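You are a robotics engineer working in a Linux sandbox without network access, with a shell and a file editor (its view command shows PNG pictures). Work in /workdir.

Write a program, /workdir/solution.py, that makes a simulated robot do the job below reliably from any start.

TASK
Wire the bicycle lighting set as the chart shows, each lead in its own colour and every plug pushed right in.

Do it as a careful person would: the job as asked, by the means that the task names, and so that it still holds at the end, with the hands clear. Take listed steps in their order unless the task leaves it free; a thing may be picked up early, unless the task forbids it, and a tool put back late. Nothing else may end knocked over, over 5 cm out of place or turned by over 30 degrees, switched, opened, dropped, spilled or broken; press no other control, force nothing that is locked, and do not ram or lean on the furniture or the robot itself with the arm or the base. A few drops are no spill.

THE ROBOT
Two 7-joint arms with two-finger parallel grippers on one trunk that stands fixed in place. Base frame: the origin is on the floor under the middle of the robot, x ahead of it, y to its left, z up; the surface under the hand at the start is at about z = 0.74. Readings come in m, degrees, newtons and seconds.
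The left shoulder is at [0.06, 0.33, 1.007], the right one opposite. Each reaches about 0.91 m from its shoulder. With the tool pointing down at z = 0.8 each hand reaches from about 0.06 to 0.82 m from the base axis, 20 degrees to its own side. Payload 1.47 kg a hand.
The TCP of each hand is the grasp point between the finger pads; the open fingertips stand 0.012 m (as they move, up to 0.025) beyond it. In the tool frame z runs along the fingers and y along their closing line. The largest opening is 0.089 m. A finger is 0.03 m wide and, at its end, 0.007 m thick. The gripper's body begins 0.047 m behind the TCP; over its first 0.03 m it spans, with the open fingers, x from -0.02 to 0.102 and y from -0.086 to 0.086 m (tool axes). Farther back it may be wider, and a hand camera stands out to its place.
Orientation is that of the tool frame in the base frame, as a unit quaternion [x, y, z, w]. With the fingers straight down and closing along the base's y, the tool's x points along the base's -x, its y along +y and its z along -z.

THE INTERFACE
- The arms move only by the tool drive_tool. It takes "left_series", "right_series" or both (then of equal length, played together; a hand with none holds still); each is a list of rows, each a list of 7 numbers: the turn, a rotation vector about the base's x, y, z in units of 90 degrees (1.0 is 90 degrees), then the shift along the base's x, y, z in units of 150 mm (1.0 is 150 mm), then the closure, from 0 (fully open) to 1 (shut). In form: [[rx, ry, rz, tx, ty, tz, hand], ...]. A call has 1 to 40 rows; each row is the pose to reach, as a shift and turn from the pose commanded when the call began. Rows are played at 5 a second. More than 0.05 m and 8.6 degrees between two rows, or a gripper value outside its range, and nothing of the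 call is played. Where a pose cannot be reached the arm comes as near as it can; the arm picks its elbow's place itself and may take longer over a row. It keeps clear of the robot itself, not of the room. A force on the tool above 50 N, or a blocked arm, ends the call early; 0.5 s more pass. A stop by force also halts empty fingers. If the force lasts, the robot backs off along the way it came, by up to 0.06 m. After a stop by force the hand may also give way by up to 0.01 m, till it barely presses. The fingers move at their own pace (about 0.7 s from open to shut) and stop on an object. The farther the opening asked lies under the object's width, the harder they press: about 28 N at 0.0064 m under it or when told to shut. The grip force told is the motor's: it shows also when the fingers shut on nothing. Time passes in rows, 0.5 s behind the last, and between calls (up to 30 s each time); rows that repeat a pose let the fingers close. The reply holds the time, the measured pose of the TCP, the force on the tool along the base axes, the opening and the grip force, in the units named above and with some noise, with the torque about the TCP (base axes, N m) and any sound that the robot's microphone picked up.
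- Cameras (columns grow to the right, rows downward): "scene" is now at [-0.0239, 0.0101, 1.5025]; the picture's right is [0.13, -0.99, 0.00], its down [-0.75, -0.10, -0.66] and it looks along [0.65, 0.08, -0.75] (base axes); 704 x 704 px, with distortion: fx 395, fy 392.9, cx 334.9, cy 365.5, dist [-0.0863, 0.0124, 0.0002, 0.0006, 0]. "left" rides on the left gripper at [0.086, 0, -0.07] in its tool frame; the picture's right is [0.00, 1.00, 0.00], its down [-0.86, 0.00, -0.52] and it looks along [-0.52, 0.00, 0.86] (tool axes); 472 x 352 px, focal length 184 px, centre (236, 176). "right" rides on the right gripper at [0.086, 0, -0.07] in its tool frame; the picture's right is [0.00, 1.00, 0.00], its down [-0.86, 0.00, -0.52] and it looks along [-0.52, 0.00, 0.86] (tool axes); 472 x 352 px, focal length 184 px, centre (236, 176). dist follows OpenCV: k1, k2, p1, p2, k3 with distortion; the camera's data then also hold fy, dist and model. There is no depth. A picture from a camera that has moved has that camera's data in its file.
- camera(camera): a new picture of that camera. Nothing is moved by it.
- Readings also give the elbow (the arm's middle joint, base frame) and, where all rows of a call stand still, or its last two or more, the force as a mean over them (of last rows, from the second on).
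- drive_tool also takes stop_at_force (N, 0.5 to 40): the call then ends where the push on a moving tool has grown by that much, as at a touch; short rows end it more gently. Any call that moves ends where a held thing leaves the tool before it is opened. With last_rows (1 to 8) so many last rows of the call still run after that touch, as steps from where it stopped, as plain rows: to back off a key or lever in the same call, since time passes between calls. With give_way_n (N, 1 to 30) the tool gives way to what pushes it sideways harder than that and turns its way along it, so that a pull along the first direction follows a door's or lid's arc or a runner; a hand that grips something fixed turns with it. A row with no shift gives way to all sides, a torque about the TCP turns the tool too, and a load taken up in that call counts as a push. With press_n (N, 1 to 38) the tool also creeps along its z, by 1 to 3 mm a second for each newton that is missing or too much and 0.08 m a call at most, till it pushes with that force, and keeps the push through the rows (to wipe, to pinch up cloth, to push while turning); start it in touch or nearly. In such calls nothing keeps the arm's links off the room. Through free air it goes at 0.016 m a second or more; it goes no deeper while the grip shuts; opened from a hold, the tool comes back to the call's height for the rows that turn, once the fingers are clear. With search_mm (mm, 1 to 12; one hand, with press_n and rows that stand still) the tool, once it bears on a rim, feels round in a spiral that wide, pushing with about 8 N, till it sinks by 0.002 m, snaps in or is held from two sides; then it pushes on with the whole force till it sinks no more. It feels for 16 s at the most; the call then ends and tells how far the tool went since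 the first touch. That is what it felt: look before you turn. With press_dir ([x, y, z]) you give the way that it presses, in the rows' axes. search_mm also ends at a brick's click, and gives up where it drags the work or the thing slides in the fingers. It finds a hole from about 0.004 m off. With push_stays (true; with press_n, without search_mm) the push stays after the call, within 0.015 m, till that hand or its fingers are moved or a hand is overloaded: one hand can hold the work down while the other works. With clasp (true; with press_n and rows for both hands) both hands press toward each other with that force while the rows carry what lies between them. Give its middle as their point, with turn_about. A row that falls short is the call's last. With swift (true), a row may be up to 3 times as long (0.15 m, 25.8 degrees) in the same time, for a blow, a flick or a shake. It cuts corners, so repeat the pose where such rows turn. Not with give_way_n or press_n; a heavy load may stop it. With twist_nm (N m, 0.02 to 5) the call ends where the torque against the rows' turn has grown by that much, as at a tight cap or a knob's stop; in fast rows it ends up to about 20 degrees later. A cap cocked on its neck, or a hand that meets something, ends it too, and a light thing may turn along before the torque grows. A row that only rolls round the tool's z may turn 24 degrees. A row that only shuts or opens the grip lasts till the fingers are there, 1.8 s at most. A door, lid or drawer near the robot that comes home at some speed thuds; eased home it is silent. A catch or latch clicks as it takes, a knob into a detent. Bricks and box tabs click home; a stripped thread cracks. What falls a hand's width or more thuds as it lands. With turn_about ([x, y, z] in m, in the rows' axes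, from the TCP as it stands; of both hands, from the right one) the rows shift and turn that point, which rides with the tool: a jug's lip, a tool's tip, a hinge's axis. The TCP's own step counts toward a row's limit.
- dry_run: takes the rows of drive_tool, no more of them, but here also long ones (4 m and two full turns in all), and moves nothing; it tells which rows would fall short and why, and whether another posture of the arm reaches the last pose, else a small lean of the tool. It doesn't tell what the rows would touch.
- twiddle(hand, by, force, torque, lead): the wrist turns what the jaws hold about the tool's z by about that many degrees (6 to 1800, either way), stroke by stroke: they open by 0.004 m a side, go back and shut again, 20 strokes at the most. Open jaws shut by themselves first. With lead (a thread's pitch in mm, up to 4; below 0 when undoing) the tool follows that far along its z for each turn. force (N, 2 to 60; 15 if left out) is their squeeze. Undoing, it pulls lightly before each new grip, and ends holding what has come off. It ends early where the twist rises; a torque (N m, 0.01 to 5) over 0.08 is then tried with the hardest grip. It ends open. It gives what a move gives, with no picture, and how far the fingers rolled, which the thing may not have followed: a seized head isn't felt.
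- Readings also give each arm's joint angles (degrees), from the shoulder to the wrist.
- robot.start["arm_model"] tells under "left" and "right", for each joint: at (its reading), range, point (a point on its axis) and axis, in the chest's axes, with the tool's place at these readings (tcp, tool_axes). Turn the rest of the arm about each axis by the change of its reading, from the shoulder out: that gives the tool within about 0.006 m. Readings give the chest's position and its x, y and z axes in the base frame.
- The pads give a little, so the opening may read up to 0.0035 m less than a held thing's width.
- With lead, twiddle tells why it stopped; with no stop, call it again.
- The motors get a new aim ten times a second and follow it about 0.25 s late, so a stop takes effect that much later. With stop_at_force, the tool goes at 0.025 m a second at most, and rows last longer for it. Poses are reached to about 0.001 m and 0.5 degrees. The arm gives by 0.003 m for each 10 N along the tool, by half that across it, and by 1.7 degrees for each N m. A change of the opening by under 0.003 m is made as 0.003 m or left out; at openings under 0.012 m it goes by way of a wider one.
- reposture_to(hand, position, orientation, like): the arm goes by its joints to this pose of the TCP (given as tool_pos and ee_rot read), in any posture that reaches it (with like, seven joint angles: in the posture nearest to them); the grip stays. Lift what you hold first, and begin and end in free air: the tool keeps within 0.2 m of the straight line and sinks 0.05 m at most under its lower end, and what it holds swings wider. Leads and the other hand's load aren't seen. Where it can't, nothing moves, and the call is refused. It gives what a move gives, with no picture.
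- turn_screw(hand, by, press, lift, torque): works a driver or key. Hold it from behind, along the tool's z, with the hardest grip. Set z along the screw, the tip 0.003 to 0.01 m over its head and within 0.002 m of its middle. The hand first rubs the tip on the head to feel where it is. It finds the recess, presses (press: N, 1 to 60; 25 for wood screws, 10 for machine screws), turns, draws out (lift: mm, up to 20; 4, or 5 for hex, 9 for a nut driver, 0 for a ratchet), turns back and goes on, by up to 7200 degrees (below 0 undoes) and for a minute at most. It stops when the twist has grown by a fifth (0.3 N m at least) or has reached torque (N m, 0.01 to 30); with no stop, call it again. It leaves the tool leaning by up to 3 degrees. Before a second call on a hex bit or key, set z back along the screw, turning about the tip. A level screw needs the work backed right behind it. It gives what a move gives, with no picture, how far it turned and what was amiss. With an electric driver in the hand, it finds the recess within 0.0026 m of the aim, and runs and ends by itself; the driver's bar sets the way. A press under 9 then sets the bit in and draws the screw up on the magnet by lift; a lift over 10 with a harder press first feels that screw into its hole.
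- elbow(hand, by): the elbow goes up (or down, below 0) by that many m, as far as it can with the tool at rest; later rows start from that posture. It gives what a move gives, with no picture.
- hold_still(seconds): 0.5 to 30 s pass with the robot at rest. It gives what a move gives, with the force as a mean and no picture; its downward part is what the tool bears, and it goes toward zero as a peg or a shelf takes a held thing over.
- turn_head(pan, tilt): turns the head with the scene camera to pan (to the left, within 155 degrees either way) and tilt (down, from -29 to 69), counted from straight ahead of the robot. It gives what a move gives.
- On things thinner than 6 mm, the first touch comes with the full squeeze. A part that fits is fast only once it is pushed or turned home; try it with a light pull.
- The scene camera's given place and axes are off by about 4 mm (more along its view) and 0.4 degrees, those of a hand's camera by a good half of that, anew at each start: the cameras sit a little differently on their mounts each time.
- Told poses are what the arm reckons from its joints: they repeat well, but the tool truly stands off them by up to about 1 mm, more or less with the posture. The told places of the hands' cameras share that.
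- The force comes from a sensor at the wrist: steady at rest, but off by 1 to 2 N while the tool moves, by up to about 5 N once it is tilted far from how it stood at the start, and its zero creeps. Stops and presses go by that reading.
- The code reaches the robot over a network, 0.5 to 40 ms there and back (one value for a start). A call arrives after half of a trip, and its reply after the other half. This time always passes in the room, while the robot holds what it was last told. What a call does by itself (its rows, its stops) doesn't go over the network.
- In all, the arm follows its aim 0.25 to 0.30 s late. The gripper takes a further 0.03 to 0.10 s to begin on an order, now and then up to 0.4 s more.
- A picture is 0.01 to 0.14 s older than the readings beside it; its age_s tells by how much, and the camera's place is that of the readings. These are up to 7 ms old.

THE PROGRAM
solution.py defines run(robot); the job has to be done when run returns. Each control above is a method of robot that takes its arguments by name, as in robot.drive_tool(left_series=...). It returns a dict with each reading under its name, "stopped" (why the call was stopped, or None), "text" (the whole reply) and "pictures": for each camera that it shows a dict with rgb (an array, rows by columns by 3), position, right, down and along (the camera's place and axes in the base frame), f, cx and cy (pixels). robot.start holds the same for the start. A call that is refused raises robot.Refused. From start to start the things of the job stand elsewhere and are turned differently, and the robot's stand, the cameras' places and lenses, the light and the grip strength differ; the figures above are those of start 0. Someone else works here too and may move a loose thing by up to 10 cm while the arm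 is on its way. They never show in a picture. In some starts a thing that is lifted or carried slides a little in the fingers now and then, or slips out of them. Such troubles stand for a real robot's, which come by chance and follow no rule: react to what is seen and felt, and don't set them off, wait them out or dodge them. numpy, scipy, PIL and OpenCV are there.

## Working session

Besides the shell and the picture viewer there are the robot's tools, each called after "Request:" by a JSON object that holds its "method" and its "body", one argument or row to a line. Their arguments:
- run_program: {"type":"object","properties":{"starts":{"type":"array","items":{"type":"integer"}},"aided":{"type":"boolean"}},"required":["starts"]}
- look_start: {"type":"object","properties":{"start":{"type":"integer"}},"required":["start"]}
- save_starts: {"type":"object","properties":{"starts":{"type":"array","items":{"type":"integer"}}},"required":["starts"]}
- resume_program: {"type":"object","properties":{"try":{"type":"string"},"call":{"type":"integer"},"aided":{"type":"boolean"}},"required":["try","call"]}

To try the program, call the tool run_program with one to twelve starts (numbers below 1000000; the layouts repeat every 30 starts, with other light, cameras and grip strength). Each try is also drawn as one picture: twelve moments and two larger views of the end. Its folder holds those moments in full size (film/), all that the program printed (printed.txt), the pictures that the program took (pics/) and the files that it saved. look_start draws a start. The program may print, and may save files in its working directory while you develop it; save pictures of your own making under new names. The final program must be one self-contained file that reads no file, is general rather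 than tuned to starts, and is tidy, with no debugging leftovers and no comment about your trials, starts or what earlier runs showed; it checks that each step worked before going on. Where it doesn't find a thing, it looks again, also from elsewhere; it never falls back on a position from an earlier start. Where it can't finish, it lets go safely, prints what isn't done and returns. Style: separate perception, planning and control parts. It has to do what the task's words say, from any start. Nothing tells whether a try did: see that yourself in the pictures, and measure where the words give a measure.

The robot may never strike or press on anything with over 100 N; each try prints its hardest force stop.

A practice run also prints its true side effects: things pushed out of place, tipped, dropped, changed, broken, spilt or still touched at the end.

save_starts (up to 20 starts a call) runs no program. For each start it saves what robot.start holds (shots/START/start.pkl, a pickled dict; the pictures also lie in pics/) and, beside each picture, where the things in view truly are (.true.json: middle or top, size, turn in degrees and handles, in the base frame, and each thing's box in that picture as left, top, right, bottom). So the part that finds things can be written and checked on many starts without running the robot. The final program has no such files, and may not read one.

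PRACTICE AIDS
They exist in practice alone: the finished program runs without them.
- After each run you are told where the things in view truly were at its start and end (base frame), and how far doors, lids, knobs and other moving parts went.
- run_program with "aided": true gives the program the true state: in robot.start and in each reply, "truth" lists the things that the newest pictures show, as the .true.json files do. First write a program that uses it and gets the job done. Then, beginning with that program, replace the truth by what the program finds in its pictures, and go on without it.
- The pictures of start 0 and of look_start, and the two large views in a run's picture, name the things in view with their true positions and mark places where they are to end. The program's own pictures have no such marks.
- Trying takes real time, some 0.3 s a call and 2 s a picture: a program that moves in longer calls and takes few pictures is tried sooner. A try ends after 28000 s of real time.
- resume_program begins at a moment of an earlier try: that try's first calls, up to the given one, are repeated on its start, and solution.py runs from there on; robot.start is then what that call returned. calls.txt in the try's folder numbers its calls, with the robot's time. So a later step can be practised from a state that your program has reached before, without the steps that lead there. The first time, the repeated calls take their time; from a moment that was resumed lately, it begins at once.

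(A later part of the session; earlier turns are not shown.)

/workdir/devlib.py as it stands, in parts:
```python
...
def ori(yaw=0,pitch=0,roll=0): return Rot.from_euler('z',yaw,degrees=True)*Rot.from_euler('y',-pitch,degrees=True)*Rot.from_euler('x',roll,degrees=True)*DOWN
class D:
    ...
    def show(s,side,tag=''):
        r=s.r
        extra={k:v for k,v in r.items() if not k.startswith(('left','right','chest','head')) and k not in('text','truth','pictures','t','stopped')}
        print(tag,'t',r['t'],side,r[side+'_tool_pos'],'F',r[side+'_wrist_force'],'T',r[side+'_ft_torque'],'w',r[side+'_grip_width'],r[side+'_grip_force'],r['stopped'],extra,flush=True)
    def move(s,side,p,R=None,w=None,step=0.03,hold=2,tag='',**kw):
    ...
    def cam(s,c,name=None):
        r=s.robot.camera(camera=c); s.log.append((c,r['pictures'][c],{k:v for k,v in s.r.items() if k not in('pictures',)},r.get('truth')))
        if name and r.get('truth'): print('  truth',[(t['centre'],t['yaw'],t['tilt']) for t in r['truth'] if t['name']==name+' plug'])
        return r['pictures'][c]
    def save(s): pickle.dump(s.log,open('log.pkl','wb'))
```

View /workdir/v/a.png

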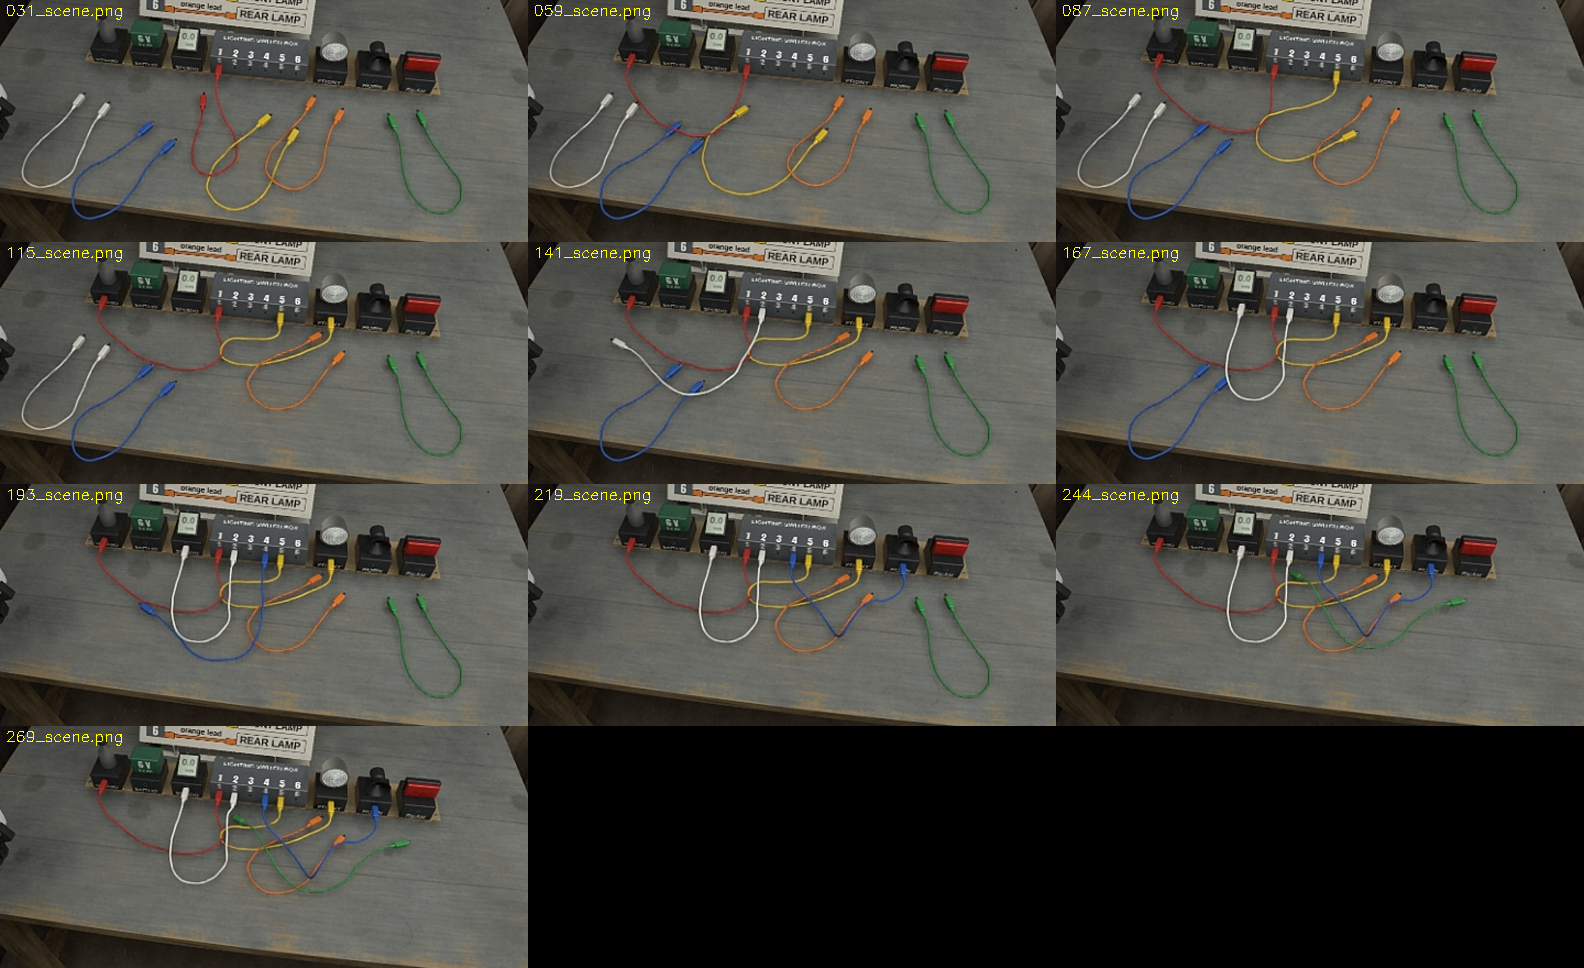

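```bash
cd /workdir && grep -v "^  truth" runs/005_start0/printed.txt | awk '$2>=225 || $3>=225' | grep -E "t 2[2-4]" | cut -c1-400; python3 - <<'E'
import pickle,numpy as np
L=pickle.load(open('/workdir/runs/005_start0/log.pkl','rb'))
for c,p,r,t in L:
    if c!='scene' and (r['t']>195 or r['t']<30): print(r['t'],c,r[c+'_tool_pos'],r[c+'_ee_rot'],r[c+'_joint angles'],r[c+'_elbow'])
E
```

```text
press t 23.9 left [0.5932, 0.1349, 0.8022] F [-30.7, 5.2, 12.7] T [0.15, 0.6, 0.16] w 0.0133 27.9 None {'heard': 'snap'}
after t 24.9 left [0.5933, 0.1349, 0.8022] F [-31.3, 4.8, 13.1] T [0.15, 0.6, 0.18] w 0.0133 28.1 None {}
 t 221.4 right [0.6087, -0.2062, 0.8727] F [0.1, 0.1, -0.5] T [-0.02, 0.01, -0.01] w 0.022 0.1 None {}
 t 225.4 right [0.3001, -0.4507, 0.951] F [0.0, 0.1, -0.4] T [-0.01, -0.01, -0.01] w 0.022 0.1 None {}
 t 228.6 right [0.5255, -0.2445, 0.8608] F [0.1, 0.4, -0.3] T [-0.06, 0.02, -0.01] w 0.026 0.0 None {}
 t 230.1 right [0.5244, -0.2451, 0.7999] F [-0.1, 0.2, -0.4] T [-0.03, -0.02, 0.0] w 0.026 0.0 None {}
 t 231.9 right [0.5254, -0.2449, 0.7689] F [-0.2, -0.1, -0.4] T [0.01, -0.04, -0.01] w 0.026 0.0 None {}
grip t 233.2 right [0.5253, -0.245, 0.7689] F [-0.1, -0.1, -0.4] T [0.0, -0.01, 0.0] w 0.0133 27.6 None {}
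 t 234.7 right [0.5249, -0.2449, 0.8398] F [0.2, 0.0, -0.5] T [0.0, 0.02, 0.0] w 0.0133 28.4 None {}
 t 239.7 right [0.5526, 0.0663, 0.8425] F [-0.4, 0.1, -0.9] T [-0.02, -0.06, 0.0] w 0.0127 27.7 None {}
 t 240.7 right [0.5684, 0.0663, 0.8109] F [-0.2, -0.1, -0.8] T [0.0, -0.04, 0.0] w 0.0127 28.5 None {}
 t 241.6 right [0.5709, 0.0653, 0.8109] F [-0.1, 0.3, -0.6] T [-0.06, -0.02, 0.0] w 0.0127 27.7 None {}
press t 242.3 right [0.5733, 0.0645, 0.8106] F [-0.1, 0.3, -0.5] T [-0.06, -0.02, 0.0] w 0.0127 27.6 None {}
after t 243.3 right [0.5732, 0.0645, 0.8106] F [-0.1, 0.2, -0.4] T [-0.04, -0.02, 0.0] w 0.0127 28.2 None {}
open t 244.6 right [0.5733, 0.0645, 0.8106] F [-0.1, 0.4, -0.1] T [-0.07, -0.01, -0.01] w 0.022 0.1 None {}
 t 245.4 right [0.5733, 0.0645, 0.8106] F [0.0, 0.3, -0.1] T [-0.05, -0.01, -0.01] w 0.022 0.0 None {}
 t 249.3 right [0.2994, -0.45, 0.9507] F [0.1, 0.3, -0.4] T [-0.04, 0.02, -0.01] w 0.022 0.1 None {}
10.3 left [0.5466, 0.0943, 0.8599] [-0.112, 0.994, 0.0, 0.001] [68.7, 28.8, -48.5, 108.1, 26.1, 54.8, -158.9] [0.1589, 0.1839, 1.2471]
11.6 left [0.5473, 0.0961, 0.8003] [-0.115, 0.993, 0.002, -0.001] [66.0, 35.4, -45.0, 109.5, 32.8, 48.9, -162.9] [0.1752, 0.162, 1.2239]
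14.7 left [0.5472, 0.0948, 0.7697] [-0.11, 0.994, -0.003, 0.0] [63.4, 38.2, -41.3, 110.0, 35.6, 45.2, -165.2] [0.186, 0.1559, 1.213]
16.3 left [0.5471, 0.0956, 0.8399] [-0.116, 0.993, 0.001, 0.0] [68.1, 31.1, -47.8, 108.8, 28.6, 52.8, -160.1] [0.164, 0.1761, 1.2401]
17.6 left [0.553, 0.1342, 0.8431] [-0.001, 1.0, -0.001, 0.001] [61.6, 26.8, -43.9, 111.7, 24.0, 50.7, -174.7] [0.171, 0.201, 1.2509]
19.2 left [0.5728, 0.134, 0.8031] [-0.001, 1.0, -0.001, 0.001] [52.0, 32.1, -34.5, 108.4, 24.5, 46.8, -175.3] [0.2019, 0.1969, 1.232]
23.9 left [0.5932, 0.1349, 0.8022] [0.002, 1.0, 0.004, -0.021] [47.6, 36.7, -32.5, 100.2, 24.4, 52.9, -175.8] [0.223, 0.1939, 1.2162]
28.5 left [0.607, 0.135, 0.8736] [0.002, 1.0, 0.002, 0.0] [44.5, 29.6, -29.8, 97.0, 16.6, 58.0, -171.2] [0.21, 0.219, 1.239]
198.2 right [0.4555, 0.2621, 0.8598] [-0.499, 0.866, 0.001, 0.0] [46.2, 65.9, 31.1, 36.6, -28.3, 82.1, -175.6] [0.238, -0.1052, 1.086]
199.5 right [0.4546, 0.2627, 0.7997] [-0.499, 0.866, 0.001, 0.0] [44.5, 67.8, 30.6, 43.7, -29.2, 73.9, -174.0] [0.2469, -0.1091, 1.076]
202.6 right [0.4556, 0.2625, 0.7701] [-0.499, 0.866, -0.003, 0.004] [44.4, 69.6, 29.8, 45.2, -30.1, 70.5, -173.4] [0.249, -0.1078, 1.067]
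204.2 right [0.4537, 0.2623, 0.8392] [-0.503, 0.864, 0.001, -0.003] [45.5, 66.2, 30.8, 39.4, -28.2, 79.4, -175.6] [0.2411, -0.1071, 1.0839]
209.9 right [0.5538, -0.2061, 0.8435] [0.002, 1.0, -0.001, 0.0] [-9.1, 18.0, 24.5, 117.5, -10.2, 46.5, -158.4] [0.1979, -0.3298, 1.2707]
211.5 right [0.573, -0.2066, 0.8037] [0.002, 1.0, -0.001, 0.0] [-7.6, 25.5, 22.5, 114.3, -14.1, 42.8, -156.6] [0.231, -0.3331, 1.251]
216.2 right [0.5942, -0.2058, 0.8025] [-0.001, 1.0, -0.004, -0.02] [-6.6, 30.6, 22.0, 106.0, -14.5, 48.6, -157.4] [0.2519, -0.333, 1.234]
221.4 right [0.6087, -0.2062, 0.8727] [0.001, 1.0, 0.0, -0.001] [-8.2, 24.9, 24.0, 102.3, -12.0, 55.3, -159.3] [0.228, -0.3331, 1.2521]
228.6 right [0.5255, -0.2445, 0.8608] [-0.12, 0.993, -0.001, -0.001] [124.1, -24.0, -109.9, 123.6, -29.3, 51.8, -162.1] [0.177, -0.4141, 1.267]
230.1 right [0.5244, -0.2451, 0.7999] [-0.124, 0.992, 0.004, 0.001] [131.8, -30.4, -120.0, 125.8, -38.1, 44.4, -157.1] [0.208, -0.427, 1.246]
233.2 right [0.5253, -0.245, 0.7689] [-0.119, 0.993, -0.001, 0.001] [136.0, -34.3, -125.1, 125.3, -43.7, 42.1, -152.7] [0.227, -0.431, 1.232]
234.7 right [0.5249, -0.2449, 0.8398] [-0.124, 0.992, -0.001, -0.001] [126.8, -26.5, -113.2, 124.3, -32.7, 49.7, -160.4] [0.1881, -0.4211, 1.2601]
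239.7 right [0.5526, 0.0663, 0.8425] [-0.003, 1.0, 0.0, -0.001] [175.3, -68.0, -103.6, 78.6, -65.4, 82.0, -110.8] [0.339, -0.3021, 1.105]
240.7 right [0.5684, 0.0663, 0.8109] [0.002, 1.0, 0.0, 0.0] [175.3, -83.1, -90.7, 74.9, -83.1, 91.1, -109.6] [0.354, -0.301, 1.042]
242.3 right [0.5733, 0.0645, 0.8106] [0.002, 1.0, 0.0, 0.0] [175.6, -83.0, -90.9, 73.9, -83.0, 91.0, -110.4] [0.3542, -0.3, 1.0418]
245.4 right [0.5733, 0.0645, 0.8106] [0.006, 1.0, 0.0, 0.0] [175.6, -83.0, -90.9, 73.9, -83.0, 91.0, -109.9] [0.3542, -0.3, 1.0418]
253.4 left [0.5619, 0.0805, 0.8601] [-0.405, 0.914, 0.002, -0.001] [-19.7, 37.3, 55.8, 101.8, -35.3, 60.4, -83.0] [0.264, 0.3571, 1.222]
255.0 left [0.563, 0.0794, 0.8011] [-0.409, 0.912, 0.001, 0.002] [-16.2, 42.2, 50.5, 103.5, -40.2, 54.0, -79.7] [0.2842, 0.353, 1.2021]
258.1 left [0.5555, 0.0868, 0.7679] [-0.414, 0.91, 0.005, -0.002] [-16.4, 45.0, 48.9, 105.4, -43.5, 51.1, -77.2] [0.2931, 0.3569, 1.1899]
259.1 left [0.5681, 0.0743, 0.8324] [-0.4, 0.916, -0.008, 0.0] [-18.0, 40.8, 53.8, 101.7, -38.2, 57.1, -82.0] [0.277, 0.3559, 1.209]
262.4 left [0.5529, 0.3055, 0.8411] [-0.001, 1.0, -0.001, 0.001] [-60.9, 35.6, 70.0, 119.0, -41.6, 55.3, -148.1] [0.1929, 0.4681, 1.235]
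264.0 left [0.5726, 0.3056, 0.8015] [-0.002, 1.0, -0.001, 0.001] [-53.2, 41.3, 62.0, 115.1, -46.7, 53.0, -146.0] [0.2241, 0.4721, 1.2108]
268.7 left [0.5952, 0.3055, 0.8012] [0.0, 1.0, 0.004, -0.009] [-48.3, 44.4, 59.3, 108.2, -46.5, 56.9, -147.3] [0.2428, 0.467, 1.1982]
273.4 left [0.6069, 0.3053, 0.8715] [0.0, 1.0, 0.001, 0.001] [-51.0, 39.2, 65.0, 104.4, -40.0, 63.1, -151.3] [0.224, 0.457, 1.2199]
```

```bash
cd /workdir && cat > kin.py <<'E'
import numpy as np, pickle
from scipy.spatial.transform import Rotation as Rot
from devlib import ori
def rodr(a,t):
    K=np.array([[0,-a[2],a[1]],[a[2],0,-a[0]],[-a[1],a[0],0]]); return np.eye(3)+np.sin(t)*K+(1-np.cos(t))*K@K
class Kin:
    def __init__(s,start,side):
        m=start['arm_model'][side]; C=np.array(start['chest axes']).T; c=np.array(start['chest position'])
        s.at=np.array(m['at']); s.rng=np.array(m['range']); s.pt=np.array(m['point'])@C.T+c; s.ax=np.array(m['axis'])@C.T
        s.ax/=np.linalg.norm(s.ax,axis=1)[:,None]
        s.tcp=C@m['tcp']+c; s.R=C@np.array(m['tool_axes']).T
    def fk(s,q):
        R=np.eye(3);t=np.zeros(3);P=[];A=[]
        for i in range(7):
            P.append(R@s.pt[i]+t);A.append(R@s.ax[i])
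            Q=rodr(s.ax[i],np.radians(q[i]-s.at[i])); t=t+R@(s.pt[i]-Q@s.pt[i]); R=R@Q
        return R@s.tcp+t,R@s.R,np.array(P),np.array(A)
    def ik(s,p,R,q,fix=None):
        q=np.array(q,float)
        for it in range(60):
            pp,RR,P,A=s.fk(q)
            e=np.r_[p-pp,0.3*Rot.from_matrix(R@RR.T).as_rotvec()]
            if np.abs(e).max()<1e-4: return q,True
            J=np.vstack([np.cross(A,pp-P).T,0.3*A.T])
            if fix is not None: J[:,fix]=0
            dq=J.T@np.linalg.solve(J@J.T+1e-4*np.eye(6),e)
            q+=np.degrees(dq)*min(1,0.3/np.abs(dq).max())
        return q,False
if __name__=='__main__':
    np.set_printoptions(precision=0,suppress=True,linewidth=200)
    st=pickle.load(open('shots/0/start.pkl','rb'))
    for side,sg in(('left',1),('right',-1)):
        K=Kin(st,side)
        for p in ([0.45,0.33,0.77],[0.59,0.4,0.8],[0.59,0.2,0.8],[0.59,0.0,0.8],[0.59,-0.1,0.8],[0.71,0.4,0.8],[0.71,0.1,0.8],[0.71,0.0,0.8],[0.71,-0.05,0.8],[0.71,-0.1,0.8]):
            p=np.array(p)*[1,sg,1]; az=np.degrees(np.arctan2(p[1]-0.33*sg,p[0]-0.06))
            out=[]
            for j3 in(-80,-40,0,40,80):
                q,ok=K.ik(p,ori(0).as_matrix(),[-sg*az-j3,40,j3,100,0,50,-170],fix=2)
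                out.append(str(q) if ok else '-')
            print(side,p*100,round(az),*out)
E
python3 kin.py
```

```text
left [45. 33. 77.] 0 [  82.   49.  -80.  140.   66.   54. -226.] [  42.   11.  -40.  145.   15.   27. -191.] [  -0.    8.    0.  146.    0.   26. -180.] [ -42.   11.   40.  145.  -15.   27. -169.] [ -82.   49.   80.  140.  -66.   54. -134.]
left [59. 40. 80.] 8 [  54.   67.  -80.  107.   70.   74. -228.] [  29.   32.  -40.  112.   28.   46. -207.] [  -8.   25.    0.  113.    0.   42. -188.] [ -44.   32.   40.  112.  -28.   46. -169.] [ -69.   67.   80.  107.  -70.   74. -147.]
left [59. 20. 80.] -14 [  74.   68.  -80.  105.   71.   76. -207.] [  50.   34.  -40.  109.   29.   48. -186.] [  14.   27.    0.  110.   -0.   43. -166.] [ -22.   34.   40.  109.  -29.   48. -147.] [ -46.   68.   80.  105.  -71.   76. -126.]
left [59.  0. 80.] -32 [  78.   76.  -80.   82.   74.   82. -182.] [  61.   48.  -40.   86.   34.   59. -167.] [  32.   41.    0.   87.   -0.   52. -148.] [   2.   49.   40.   86.  -34.   59. -129.] [ -14.   76.   80.   82.  -74.   82. -114.]
left [ 59. -10.  80.] -39 [  72.   80.  -80.   60.   76.   87. -167.] [  61.   61.  -40.   62.   37.   69. -157.] [  39.   54.    0.   64.   -0.   62. -141.] [  17.   61.   40.   62.  -37.   69. -125.] [   6.   80.   80.   60.  -76.   87. -115.]
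left [71. 40. 80.] 6 [  34.   78.  -80.   72.   75.   84. -216.] [  20.   54.  -40.   75.   36.   63. -204.] [  -6.   47.    0.   77.   -0.   57. -186.] [ -32.   54.   40.   75.  -36.   63. -168.] [ -46.   78.   80.   72.  -75.   85. -156.]
left [71. 10. 80.] -19 [  50.   81.  -80.   56.   77.   87. -185.] [  40.   63.  -40.   59.   37.   70. -176.] [  19.   56.    0.   60.   -0.   64. -161.] [  -1.   63.   40.   59.  -37.   70. -145.] [ -11.   81.   80.   56.  -77.   87. -136.]
left [71.  0. 80.] -27 - - - - -
left [71. -5. 80.] -30 - - - - -
left [ 71. -10.  80.] -33 - - - - -
right [ 45. -33.  77.] 0 [  82.   49.  -80.  140.   66.   54. -226.] [  42.   11.  -40.  145.   15.   27. -191.] [  -0.    8.    0.  146.    0.   26. -180.] [ -42.   11.   40.  145.  -15.   27. -169.] [ -82.   49.   80.  140.  -66.   54. -134.]
right [ 59. -40.  80.] -8 [  54.   67.  -80.  107.   70.   74. -228.] [  29.   32.  -40.  112.   28.   46. -207.] [  -8.   25.    0.  113.   -0.   42. -188.] [ -44.   32.   40.  112.  -28.   46. -169.] [ -69.   67.   80.  107.  -70.   74. -147.]
right [ 59. -20.  80.] 14 [  74.   68.  -80.  105.   71.   76. -207.] [  50.   34.  -40.  109.   29.   48. -186.] [  14.   27.    0.  110.   -0.   43. -166.] [ -22.   34.   40.  109.  -29.   48. -147.] [ -46.   68.   80.  105.  -71.   76. -126.]
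right [59. -0. 80.] 32 [  78.   76.  -80.   82.   74.   82. -182.] [  61.   49.  -40.   86.   34.   59. -167.] [  32.   41.    0.   87.   -0.   52. -148.] [   2.   49.   40.   86.  -34.   59. -129.] [ -14.   76.   80.   82.  -74.   82. -114.]
right [59. 10. 80.] 39 [  72.   80.  -80.   60.   76.   87. -167.] [  61.   61.  -40.   62.   37.   69. -157.] [  39.   54.    0.   64.   -0.   62. -141.] [  17.   61.   40.   62.  -37.   69. -125.] [   6.   80.   80.   60.  -76.   87. -115.]
right [ 71. -40.  80.] -6 [  34.   78.  -80.   72.   75.   85. -216.] [  20.   54.  -40.   75.   36.   63. -204.] [  -6.   47.    0.   77.   -0.   57. -186.] [ -32.   54.   40.   75.  -36.   63. -168.] [ -46.   78.   80.   72.  -75.   85. -156.]
right [ 71. -10.  80.] 19 [  50.   81.  -80.   56.   77.   87. -185.] [  40.   63.  -40.   59.   37.   70. -176.] [  19.   56.    0.   60.   -0.   64. -161.] [  -1.   63.   40.   59.  -37.   70. -145.] [ -11.   81.   80.   56.  -77.   87. -136.]
right [71. -0. 80.] 27 - - - - -
right [71.  5. 80.] 30 - - - - -
right [71. 10. 80.] 33 - - - - -
```

```bash
cd /workdir && cat > t_board.py <<'E'
import pickle, numpy as np, cv2, time
TABLE_Z=0.74
SOCKET_ALONG=np.array([351,256,161,85,51,17,-17,-51,-85,-161,-256,-351])/1000
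class View:
    def __init__(s,p):
        s.rgb=np.asarray(p['rgb']); s.pos=np.array(p['position'],float); s.axes=np.array([p['right'],p['down'],p['along']],float)
        s.f=np.array([p['f'],p.get('fy',p['f'])]); s.c=np.array([p['cx'],p['cy']]); s.dist=p.get('dist')
    def project(s,X):
        d=(X-s.pos)@s.axes.T; z=np.maximum(d[...,2:],1e-3); n=d[...,:2]/z
        if s.dist is not None:
            k1,k2,p1,p2,k3=s.dist; x,y=n[...,0],n[...,1]; r=np.minimum(x*x+y*y,3); g=1+r*(k1+r*(k2+r*k3))
            n=np.stack([x*g+2*p1*x*y+p2*(r+2*x*x),y*g+p1*(r+2*y*y)+2*p2*x*y],-1)
        return n*s.f+s.c
    def sample(s,img,X,border=0):
        uv=s.project(X).astype('f4'); return cv2.remap(img,uv[...,0],uv[...,1],cv2.INTER_LINEAR,borderValue=border)
def pattern():
    P=[]
    for a in SOCKET_ALONG:
        if abs(a)>0.1:
            for da in(-.022,0,.022):
                P+=[(0,a+da,.034,-1),(0,a+da,.05,-1),(-.025,a+da,0,.6)]
            P+=[(0,a+da,.021,.2) for da in (-.012,0,.012)]
            P+=[(-.004,a+da,.012,.3) for da in (-.046,.046)]
        else:
            P+=[(0,a,.058,1),(0,a+.017,.058,-.3),(0,a-.017,.058,-.3),(0,a,.03,-.3),(-.025,a,0,.6),(.012,a,.071,1)]
    return np.array(P)
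def place(poses,P):
    c,s=np.cos(poses[:,2:]),np.sin(poses[:,2:])
    return np.stack([poses[:,:1]+c*P[:,0]-s*P[:,1],poses[:,1:2]+s*P[:,0]+c*P[:,1],0*c+P[:,2]+TABLE_Z],-1)
def find(v):
    L=np.log(v.rgb.mean(2).astype('f4')+10); P=pattern(); w=P[:,3]-P[:,3].mean(); w/=np.linalg.norm(w)
    def score(poses,img):
        out=[]
        for i in range(0,len(poses),8000):
            g=v.sample(img,place(poses[i:i+8000],P)); g-=g.mean(1,keepdims=True); out.append(g@w/(np.linalg.norm(g,axis=1)+0.5))
        return np.concatenate(out)
    grid=lambda *a:np.stack(np.meshgrid(*a),-1).reshape(-1,3)
    G=grid(np.arange(.45,.9,.008),np.arange(-.3,.3,.012),np.radians(np.arange(-24,25,2.)))
    s=score(G,cv2.GaussianBlur(L,(0,0),1.5))
    d=grid(np.arange(-4,5)*.002,np.arange(-4,5)*.002,np.radians(np.arange(-4,5)*.3))
    G=(G[np.argsort(-s)[:12],None]+d).reshape(-1,3); s=score(G,cv2.GaussianBlur(L,(0,0),0.6))
    return G[s.argmax()],s.max()
if __name__=='__main__':
    out=[]
    for s in range(30):
        v=View(pickle.load(open(f'shots/{s}/start.pkl','rb'))['pictures']['scene']); t=time.time()
        b,sc=find(v); print(s,b[:2].round(3),np.degrees(b[2]).round(1),round(sc,2),round(time.time()-t,1))
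        a,z=np.meshgrid(np.arange(.42,-.42,-.001),np.arange(.085,0,-.001))
        X=place(b[None],np.stack([0*a,a,z],-1).reshape(-1,3)).reshape(*a.shape,3); out.append(v.sample(v.rgb,X))
    cv2.imwrite('v/a.png',np.hstack([np.vstack(out[:15]),np.vstack(out[15:])])[...,::-1])
E
python3 t_board.py
```

```text
0 [0.614 0.044] -0.3 0.85 1.4
1 [ 0.652 -0.002] -1.2 0.79 1.4
2 [0.61  0.002] -0.8 0.85 1.3
3 [ 0.612 -0.052] -0.3 0.84 1.4
4 [0.716 0.05 ] -0.3 0.69 1.5
5 [ 0.666 -0.1  ] -0.3 0.78 1.5
6 [ 0.62  -0.098] 0.0 0.86 1.2
7 [0.654 0.036] -0.6 0.78 1.3
8 [0.708 0.046] 4.0 0.59 1.5
9 [ 0.666 -0.052] -0.3 0.74 1.5
10 [ 0.604 -0.054] 0.0 0.84 1.3
11 [ 0.662 -0.042] -1.7 0.75 1.2
12 [ 0.72  -0.006] 0.0 0.61 1.6
13 [0.652 0.052] 0.0 0.78 1.6
14 [ 0.714 -0.004] -0.9 0.53 1.6
15 [ 0.726 -0.1  ] 2.3 0.47 1.7
16 [ 0.704 -0.01 ] 2.6 0.67 1.5
17 [0.658 0.044] -0.3 0.86 1.6
18 [0.604 0.044] 0.8 0.82 1.5
19 [0.608 0.042] 0.0 0.85 1.5
20 [0.716 0.056] 0.3 0.72 1.3
21 [0.672 0.058] 0.3 0.8 1.2
22 [ 0.662 -0.114] 0.0 0.85 1.3
23 [ 0.704 -0.048] 0.3 0.74 1.6
24 [ 0.67  -0.048] 0.0 0.77 1.6
25 [ 0.654 -0.054] -0.6 0.72 1.6
26 [ 0.7   -0.002] -1.1 0.59 1.6
27 [0.704 0.014] -1.4 0.67 1.6
28 [ 0.672 -0.052] -0.3 0.78 1.7
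29 [0.666 0.052] -0.8 0.86 1.2
```

```bash
cd /workdir && cat > solution.py <<'E'
import sys; sys.path.insert(0,'/workdir')
from devlib import *
from kin import Kin
from t_board import View,find
def run(robot):
    d=D(robot); np.set_printoptions(precision=3,suppress=True)
    SG={'left':1,'right':-1}
    K={s:Kin(robot.start,s) for s in SG}
    for s,sg in SG.items():
        p=np.array([0.46,0.56*sg,0.95]); R=ori(60*sg,12)
        q,ok=K[s].ik(p,R.as_matrix(),[-50,20,20,120,0,50,-140],fix=2)
        t=time.time()
        d.r=robot.reposture_to(hand=s,position=list(p),orientation=list(R.as_quat()),like=list(q)); d.show(s); print(q,ok,d.r[s+'_joint angles'],time.time()-t)
    t=time.time(); d.r=robot.turn_head(pan=0,tilt=48); print('head',time.time()-t,list(d.r['pictures']))
    b,sc=find(View(d.cam('scene'))); print(b,sc)
    c,s_=np.cos(b[2]),np.sin(b[2]); n=np.array([c,s_,0]); a=np.array([-s_,c,0]); o=np.array([b[0],b[1],0])
    for s,sg in SG.items():
        for al,dist,z,yaw,pitch in [(0.26,0.12,0.84,10,30),(0.2,0.09,0.82,-10,12),(0.10,0.09,0.82,50,12),(0.05,0.05,0.815,0,12)]:
            d.move(s,o+a*al*sg-n*dist+[0,0,z],ori(np.degrees(b[2])+yaw*sg,pitch),w=0.089,step=0.045,hold=3); d.cam(s); print(d.r[s+'_joint angles'])
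        t=time.time()
        r=robot.dry_run(**{s+'_series':[[0,0,0,0,0,0.1,0],[0,0,-0.6*sg,0,0,0.1,0],[0,0,0,0,-3*sg,0.1,0]]}); print(time.time()-t,r)
        for al,dist,z,yaw,pitch in [(0.12,0.14,0.87,0,12),(0.28,0.14,0.87,10,12)]:
            d.move(s,o+a*al*sg-n*dist+[0,0,z],ori(np.degrees(b[2])+yaw*sg,pitch),step=0.045,w=0.03,hold=3); d.cam(s); print(d.r[s+'_joint angles'])
        d.move(s,[0.46,0.56*sg,0.95],ori(60*sg,12),step=0.045); print(d.r[s+'_joint angles'])
    d.save()
E
```

```text
(no output)
```

Request:
{"method": "run_program", "body": {
  "starts": [0,12,22],
  "aided": true
}}

```text
start 0: the program ran to its end; ended at 42 s after 32 calls; force stops 0; side effects: none; picture: runs/006_start0/film.png
truly, at the start (base frame, m): red lead middle [0.422, 0.095, 0.744]; red plug middle [0.532, 0.159, 0.746], turned -74.0 degrees; red plug middle [0.551, 0.096, 0.746], turned -77.0 degrees; green lead middle [0.417, -0.306, 0.743]; green plug middle [0.529, -0.244, 0.746], turned -76.0 degrees; green plug middle [0.545, -0.308, 0.746], turned -76.0 degrees; white lead middle [0.371, 0.432, 0.743]; white plug middle [0.499, 0.432, 0.746], turned -105.0 degrees; white plug middle [0.482, 0.368, 0.746], turned -105.0 degrees; yellow lead middle [0.373, 0.048, 0.743]; yellow plug middle [0.498, 0.021, 0.747], turned -114.0 degrees; yellow plug middle [0.469, -0.037, 0.746], turned -115.0 degrees; blue lead middle [0.325, 0.304, 0.743]; blue plug middle [0.447, 0.266, 0.746], turned -122.0 degrees; blue plug middle [0.412, 0.21, 0.746], turned -122.0 degrees; orange lead middle [0.431, -0.051, 0.744]
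truly, at the end (base frame, m): red lead middle [0.422, 0.095, 0.744]; red plug middle [0.532, 0.159, 0.746], turned -74.0 degrees; red plug middle [0.551, 0.096, 0.746], turned -77.0 degrees; green lead middle [0.417, -0.306, 0.743]; green plug middle [0.529, -0.244, 0.746], turned -76.0 degrees; green plug middle [0.545, -0.308, 0.746], turned -76.0 degrees; white lead middle [0.371, 0.432, 0.743]; white plug middle [0.499, 0.432, 0.746], turned -105.0 degrees; white plug middle [0.482, 0.368, 0.746], turned -105.0 degrees; yellow lead middle [0.373, 0.048, 0.743]; yellow plug middle [0.498, 0.021, 0.747], turned -114.0 degrees; yellow plug middle [0.469, -0.037, 0.746], turned -115.0 degrees; blue lead middle [0.325, 0.304, 0.743]; blue plug middle [0.447, 0.266, 0.746], turned -122.0 degrees; blue plug middle [0.412, 0.21, 0.746], turned -122.0 degrees; orange lead middle [0.431, -0.051, 0.744]
 'green lead', 'centre': [0.417, -0.306, 0.743], 'corners': [[0.507, -0.25, 0.746], [0.341, -0.291, 0.742], [0.367, -0.36, 0.742], [0.523, -0.314, 0.746]], 'top_z': 0.747}, {'name': 'green plug', 'centre': [0.529, -0.244, 0.746], 'size': [0.013, 0.013, 0.05], 'yaw': -76.0, 'tilt': 90, 'foot_top_z': [0.74, 0.753]}, {'name': 'green plug', 'centre': [0.545, -0.308, 0.746], 'size': [0.013, 0.013, 0.05], 'yaw': -76.0, 'tilt': 90, 'foot_top_z': [0.74, 0.753]}, {'name': 'white lead', 'centre': [0.371, 0.432, 0.743], 'corners': [[0.313, 0.482, 0.742], [0.299, 0.414, 0.742], [0.46, 0.374, 0.746], [0.477, 0.438, 0.746]], 'top_z': 0.747}, {'name': 'white plug', 'centre': [0.499, 0.432, 0.746], 'size': [0.013, 0.013, 0.05], 'yaw': -105.0, 'tilt': 90, 'foot_top_z': [0.74, 0.753]}, {'name': 'white plug', 'centre': [0.482, 0.368, 0.746], 'size': [0.013, 0.013, 0.05], 'yaw': -105.0, 'tilt':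 90, 'foot_top_z': [0.74, 0.753]}, {'name': 'yellow lead', 'centre': [0.373, 0.048, 0.743], 'corners': [[0.326, 0.113, 0.742], [0.296, 0.056, 0.742], [0.448, -0.028, 0.747], [0.477, 0.031, 0.747]], 'top_z': 0.747}, {'name': 'yellow plug', 'centre': [0.498, 0.021, 0.747], 'size': [0.013, 0.013, 0.05], 'yaw': -114.0, 'tilt': 89, 'foot_top_z': [0.74, 0.754]}, {'name': 'yellow plug', 'centre': [0.469, -0.037, 0.746], 'size': [0.013, 0.013, 0.05], 'yaw': -115.0, 'tilt': 90, 'foot_top_z': [0.74, 0.753]}, {'name': 'blue lead', 'centre': [0.325, 0.304, 0.743], 'corners': [[0.294, 0.368, 0.742], [0.247, 0.317, 0.741], [0.393, 0.222, 0.746], [0.428, 0.278, 0.746]], 'top_z': 0.747}, {'name': 'blue plug', 'centre': [0.447, 0.266, 0.746], 'size': [0.013, 0.013, 0.05], 'yaw': -122.0, 'tilt': 90, 'foot_top_z': [0.74, 0.753]}, {'name': 'blue plug', 'centre': [0.412, 0.21, 0.746], 'size': [0.013, 0.013, 0.05], 'yaw': -122.0, 'tilt': 90, 'foot_top_z': [0.74, 0.753]}, {'name': 'orange lead', 'centre': [0.431, -0.051, 0.744], 'corners': [[0.386, 0.011, 0.746], [0.355, -0.053, 0.743], [0.51, -0.122, 0.746], [0.537, -0.062, 0.746]], 'top_z': 0.747}], 'pictures': {}}
 t 37.2 right [0.4734, -0.0712, 0.8703] F [0.0, 0.1, -0.4] T [-0.01, -0.01, 0.0] w 0.0295 0.0 None {}
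[-108.4, -6.3, 142.1, 131.5, -5.2, 33.6, -141.8]
 t 39.2 right [0.4739, -0.2322, 0.8706] F [0.1, -0.1, -0.2] T [0.01, 0.02, 0.0] w 0.0295 0.1 None {}
[-120.4, 8.9, 134.5, 144.4, -20.4, 32.3, -139.6]
 t 41.7 right [0.4607, -0.5607, 0.9499] F [0.1, 0.0, -0.1] T [0.0, 0.01, 0.0] w 0.0295 0.1 None {}
[-144.9, 13.8, 120.3, 129.5, -24.7, 50.4, -130.2]

start 12: the program ran to its end; ended at 42 s after 32 calls; force stops 0; side effects: none; picture: runs/006_start12/film.png
truly, at the start (base frame, m): red lead middle [0.499, 0.048, 0.747]; red plug middle [0.601, 0.122, 0.746], turned -66.0 degrees; red plug middle [0.628, 0.062, 0.746], turned -66.0 degrees; green lead middle [0.436, -0.336, 0.743]; green plug middle [0.564, -0.341, 0.746], turned -107.0 degrees; green plug middle [0.545, -0.404, 0.746], turned -107.0 degrees; white lead middle [0.476, 0.384, 0.743]; white plug middle [0.595, 0.431, 0.746], turned -83.0 degrees; white plug middle [0.603, 0.366, 0.746], turned -83.0 degrees; yellow lead middle [0.521, -0.011, 0.743]; yellow plug middle [0.645, -0.045, 0.746], turned -120.0 degrees; yellow plug middle [0.612, -0.102, 0.746], turned -120.0 degrees; blue lead middle [0.405, 0.16, 0.742]; blue plug middle [0.533, 0.156, 0.746], turned -107.0 degrees; blue plug middle [0.514, 0.092, 0.746], turned -107.0 degrees; orange lead middle [0.521, -0.198, 0.743]
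truly, at the end (base frame, m): red lead middle [0.499, 0.048, 0.747]; red plug middle [0.601, 0.122, 0.746], turned -66.0 degrees; red plug middle [0.628, 0.062, 0.746], turned -66.0 degrees; green lead middle [0.436, -0.336, 0.743]; green plug middle [0.564, -0.341, 0.746], turned -107.0 degrees; green plug middle [0.545, -0.404, 0.746], turned -107.0 degrees; white lead middle [0.476, 0.384, 0.743]; white plug middle [0.595, 0.431, 0.746], turned -83.0 degrees; white plug middle [0.603, 0.366, 0.746], turned -83.0 degrees; yellow lead middle [0.521, -0.011, 0.743]; yellow plug middle [0.645, -0.045, 0.746], turned -120.0 degrees; yellow plug middle [0.612, -0.102, 0.746], turned -120.0 degrees; blue lead middle [0.405, 0.16, 0.742]; blue plug middle [0.533, 0.156, 0.746], turned -107.0 degrees; blue plug middle [0.514, 0.092, 0.746], turned -107.0 degrees; orange lead middle [0.521, -0.198, 0.743]
': 'green lead', 'centre': [0.436, -0.336, 0.743], 'corners': [[0.379, -0.284, 0.742], [0.363, -0.352, 0.742], [0.523, -0.397, 0.746], [0.542, -0.334, 0.746]], 'top_z': 0.747}, {'name': 'green plug', 'centre': [0.564, -0.341, 0.746], 'size': [0.013, 0.013, 0.05], 'yaw': -107.0, 'tilt': 90, 'foot_top_z': [0.74, 0.753]}, {'name': 'green plug', 'centre': [0.545, -0.404, 0.746], 'size': [0.013, 0.013, 0.05], 'yaw': -107.0, 'tilt': 90, 'foot_top_z': [0.74, 0.753]}, {'name': 'white lead', 'centre': [0.476, 0.384, 0.743], 'corners': [[0.572, 0.429, 0.746], [0.403, 0.409, 0.742], [0.415, 0.341, 0.742], [0.58, 0.363, 0.746]], 'top_z': 0.747}, {'name': 'white plug', 'centre': [0.595, 0.431, 0.746], 'size': [0.013, 0.013, 0.05], 'yaw': -83.0, 'tilt': 90, 'foot_top_z': [0.74, 0.753]}, {'name': 'white plug', 'centre': [0.603, 0.366, 0.746], 'size': [0.013, 0.013, 0.05], 'yaw': -83.0,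 'tilt': 90, 'foot_top_z': [0.74, 0.753]}, {'name': 'yellow lead', 'centre': [0.521, -0.011, 0.743], 'corners': [[0.483, 0.056, 0.742], [0.446, -0.005, 0.742], [0.592, -0.09, 0.746], [0.625, -0.033, 0.746]], 'top_z': 0.747}, {'name': 'yellow plug', 'centre': [0.645, -0.045, 0.746], 'size': [0.013, 0.013, 0.05], 'yaw': -120.0, 'tilt': 90, 'foot_top_z': [0.74, 0.753]}, {'name': 'yellow plug', 'centre': [0.612, -0.102, 0.746], 'size': [0.013, 0.013, 0.05], 'yaw': -120.0, 'tilt': 90, 'foot_top_z': [0.74, 0.753]}, {'name': 'blue lead', 'centre': [0.405, 0.16, 0.742], 'corners': [[0.363, 0.216, 0.741], [0.327, 0.153, 0.737], [0.492, 0.099, 0.746], [0.512, 0.162, 0.746]], 'top_z': 0.747}, {'name': 'blue plug', 'centre': [0.533, 0.156, 0.746], 'size': [0.013, 0.013, 0.05], 'yaw': -107.0, 'tilt': 90, 'foot_top_z': [0.74, 0.753]}, {'name': 'blue plug', 'centre': [0.514, 0.092, 0.746], 'size': [0.013, 0.013, 0.05], 'yaw': -107.0, 'tilt': 90, 'foot_top_z': [0.74, 0.753]}, {'name': 'orange lead', 'centre': [0.521, -0.198, 0.743], 'corners': [[0.616, -0.149, 0.746], [0.449, -0.17, 0.742], [0.458, -0.241, 0.742], [0.626, -0.215, 0.746]], 'top_z': 0.747}], 'pictures': {}}
 t 37.1 right [0.5817, -0.1287, 0.8703] F [0.1, 0.1, -0.1] T [-0.01, -0.01, -0.01] w 0.03 0.1 None {}
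[-20.9, 23.2, 46.3, 115.0, -32.4, 41.2, -135.5]
 t 39.0 right [0.5841, -0.2892, 0.8698] F [-0.1, 0.0, -0.3] T [0.01, -0.01, 0.0] w 0.03 0.0 None {}
[-38.3, 15.1, 44.7, 123.7, -23.8, 36.1, -148.1]
 t 41.6 right [0.4596, -0.56, 0.9499] F [0.0, -0.1, 0.0] T [0.01, -0.01, 0.0] w 0.03 0.0 None {}
[-61.0, -8.8, 32.5, 131.2, -1.8, 45.9, -147.3]

start 22: the program ran to its end; ended at 44 s after 32 calls; force stops 0; side effects: none; picture: runs/006_start22/film.png
truly, at the start (base frame, m): red lead middle [0.448, -0.005, 0.744]; red plug middle [0.575, 0.004, 0.746], turned -99.0 degrees; red plug middle [0.564, -0.061, 0.746], turned -99.0 degrees; green lead middle [0.428, -0.457, 0.743]; green plug middle [0.556, -0.47, 0.746], turned -110.0 degrees; green plug middle [0.533, -0.532, 0.746], turned -110.0 degrees; white lead middle [0.387, 0.313, 0.743]; white plug middle [0.515, 0.299, 0.746], turned -111.0 degrees; white plug middle [0.491, 0.237, 0.746], turned -111.0 degrees; yellow lead middle [0.426, -0.166, 0.743]; yellow plug middle [0.542, -0.112, 0.746], turned -80.0 degrees; yellow plug middle [0.554, -0.177, 0.746], turned -80.0 degrees; blue lead middle [0.418, 0.051, 0.743]; blue plug middle [0.534, 0.107, 0.746], turned -79.0 degrees; blue plug middle [0.546, 0.042, 0.747], turned -79.0 degrees; orange lead middle [0.473, -0.342, 0.743]
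truly, at the end (base frame, m): red lead middle [0.448, -0.005, 0.744]; red plug middle [0.575, 0.004, 0.746], turned -99.0 degrees; red plug middle [0.564, -0.061, 0.746], turned -99.0 degrees; green lead middle [0.428, -0.457, 0.743]; green plug middle [0.556, -0.47, 0.746], turned -110.0 degrees; green plug middle [0.533, -0.532, 0.746], turned -110.0 degrees; white lead middle [0.387, 0.313, 0.743]; white plug middle [0.515, 0.299, 0.746], turned -111.0 degrees; white plug middle [0.491, 0.237, 0.746], turned -111.0 degrees; yellow lead middle [0.426, -0.166, 0.743]; yellow plug middle [0.542, -0.112, 0.746], turned -80.0 degrees; yellow plug middle [0.554, -0.177, 0.746], turned -80.0 degrees; blue lead middle [0.418, 0.051, 0.743]; blue plug middle [0.534, 0.107, 0.746], turned -79.0 degrees; blue plug middle [0.546, 0.042, 0.747], turned -79.0 degrees; orange lead middle [0.473, -0.342, 0.743]
 {'name': 'green lead', 'centre': [0.428, -0.457, 0.743], 'corners': [[0.375, -0.401, 0.742], [0.355, -0.468, 0.742], [0.511, -0.524, 0.746], [0.534, -0.462, 0.746]], 'top_z': 0.747}, {'name': 'green plug', 'centre': [0.556, -0.47, 0.746], 'size': [0.013, 0.013, 0.05], 'yaw': -110.0, 'tilt': 90, 'foot_top_z': [0.74, 0.753]}, {'name': 'green plug', 'centre': [0.533, -0.532, 0.746], 'size': [0.013, 0.013, 0.05], 'yaw': -110.0, 'tilt': 90, 'foot_top_z': [0.74, 0.753]}, {'name': 'white lead', 'centre': [0.387, 0.313, 0.743], 'corners': [[0.335, 0.369, 0.742], [0.314, 0.302, 0.742], [0.47, 0.245, 0.746], [0.494, 0.307, 0.746]], 'top_z': 0.747}, {'name': 'white plug', 'centre': [0.515, 0.299, 0.746], 'size': [0.013, 0.013, 0.05], 'yaw': -111.0, 'tilt': 90, 'foot_top_z': [0.74, 0.753]}, {'name': 'white plug', 'centre': [0.491, 0.237, 0.746], 'size': [0.013, 0.013, 0.05], 'yaw':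 -111.0, 'tilt': 90, 'foot_top_z': [0.74, 0.753]}, {'name': 'yellow lead', 'centre': [0.426, -0.166, 0.743], 'corners': [[0.52, -0.116, 0.746], [0.353, -0.139, 0.742], [0.36, -0.207, 0.742], [0.531, -0.181, 0.746]], 'top_z': 0.747}, {'name': 'yellow plug', 'centre': [0.542, -0.112, 0.746], 'size': [0.013, 0.013, 0.05], 'yaw': -80.0, 'tilt': 90, 'foot_top_z': [0.74, 0.753]}, {'name': 'yellow plug', 'centre': [0.554, -0.177, 0.746], 'size': [0.013, 0.013, 0.05], 'yaw': -80.0, 'tilt': 90, 'foot_top_z': [0.74, 0.753]}, {'name': 'blue lead', 'centre': [0.418, 0.051, 0.743], 'corners': [[0.511, 0.103, 0.746], [0.354, 0.081, 0.742], [0.352, 0.008, 0.742], [0.524, 0.038, 0.747]], 'top_z': 0.747}, {'name': 'blue plug', 'centre': [0.534, 0.107, 0.746], 'size': [0.013, 0.013, 0.05], 'yaw': -79.0, 'tilt': 90, 'foot_top_z': [0.74, 0.753]}, {'name': 'blue plug', 'centre': [0.546, 0.042, 0.747], 'size': [0.013, 0.013, 0.05], 'yaw': -79.0, 'tilt': 89, 'foot_top_z': [0.74, 0.754]}, {'name': 'orange lead', 'centre': [0.473, -0.342, 0.743], 'corners': [[0.418, -0.287, 0.742], [0.398, -0.355, 0.742], [0.562, -0.4, 0.746], [0.579, -0.336, 0.746]], 'top_z': 0.747}], 'pictures': {}}
 t 39.8 right [0.524, -0.2347, 0.8702] F [-0.3, 0.3, 0.1] T [-0.05, -0.04, -0.02] w 0.03 0.2 None {}
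[-41.6, 3.2, 53.7, 135.8, -9.2, 31.0, -160.9]
 t 41.8 right [0.5236, -0.3934, 0.8701] F [-0.1, 0.4, 0.1] T [-0.07, 0.0, -0.03] w 0.03 0.1 None {}
[-50.2, 0.8, 42.5, 137.7, -2.1, 29.5, -176.0]
 t 44.3 right [0.46, -0.5602, 0.9498] F [0.3, -0.1, 0.3] T [0.02, 0.04, -0.01] w 0.03 0.1 None {}
[-66.8, -9.2, 38.1, 131.0, -0.5, 46.0, -148.4]
```

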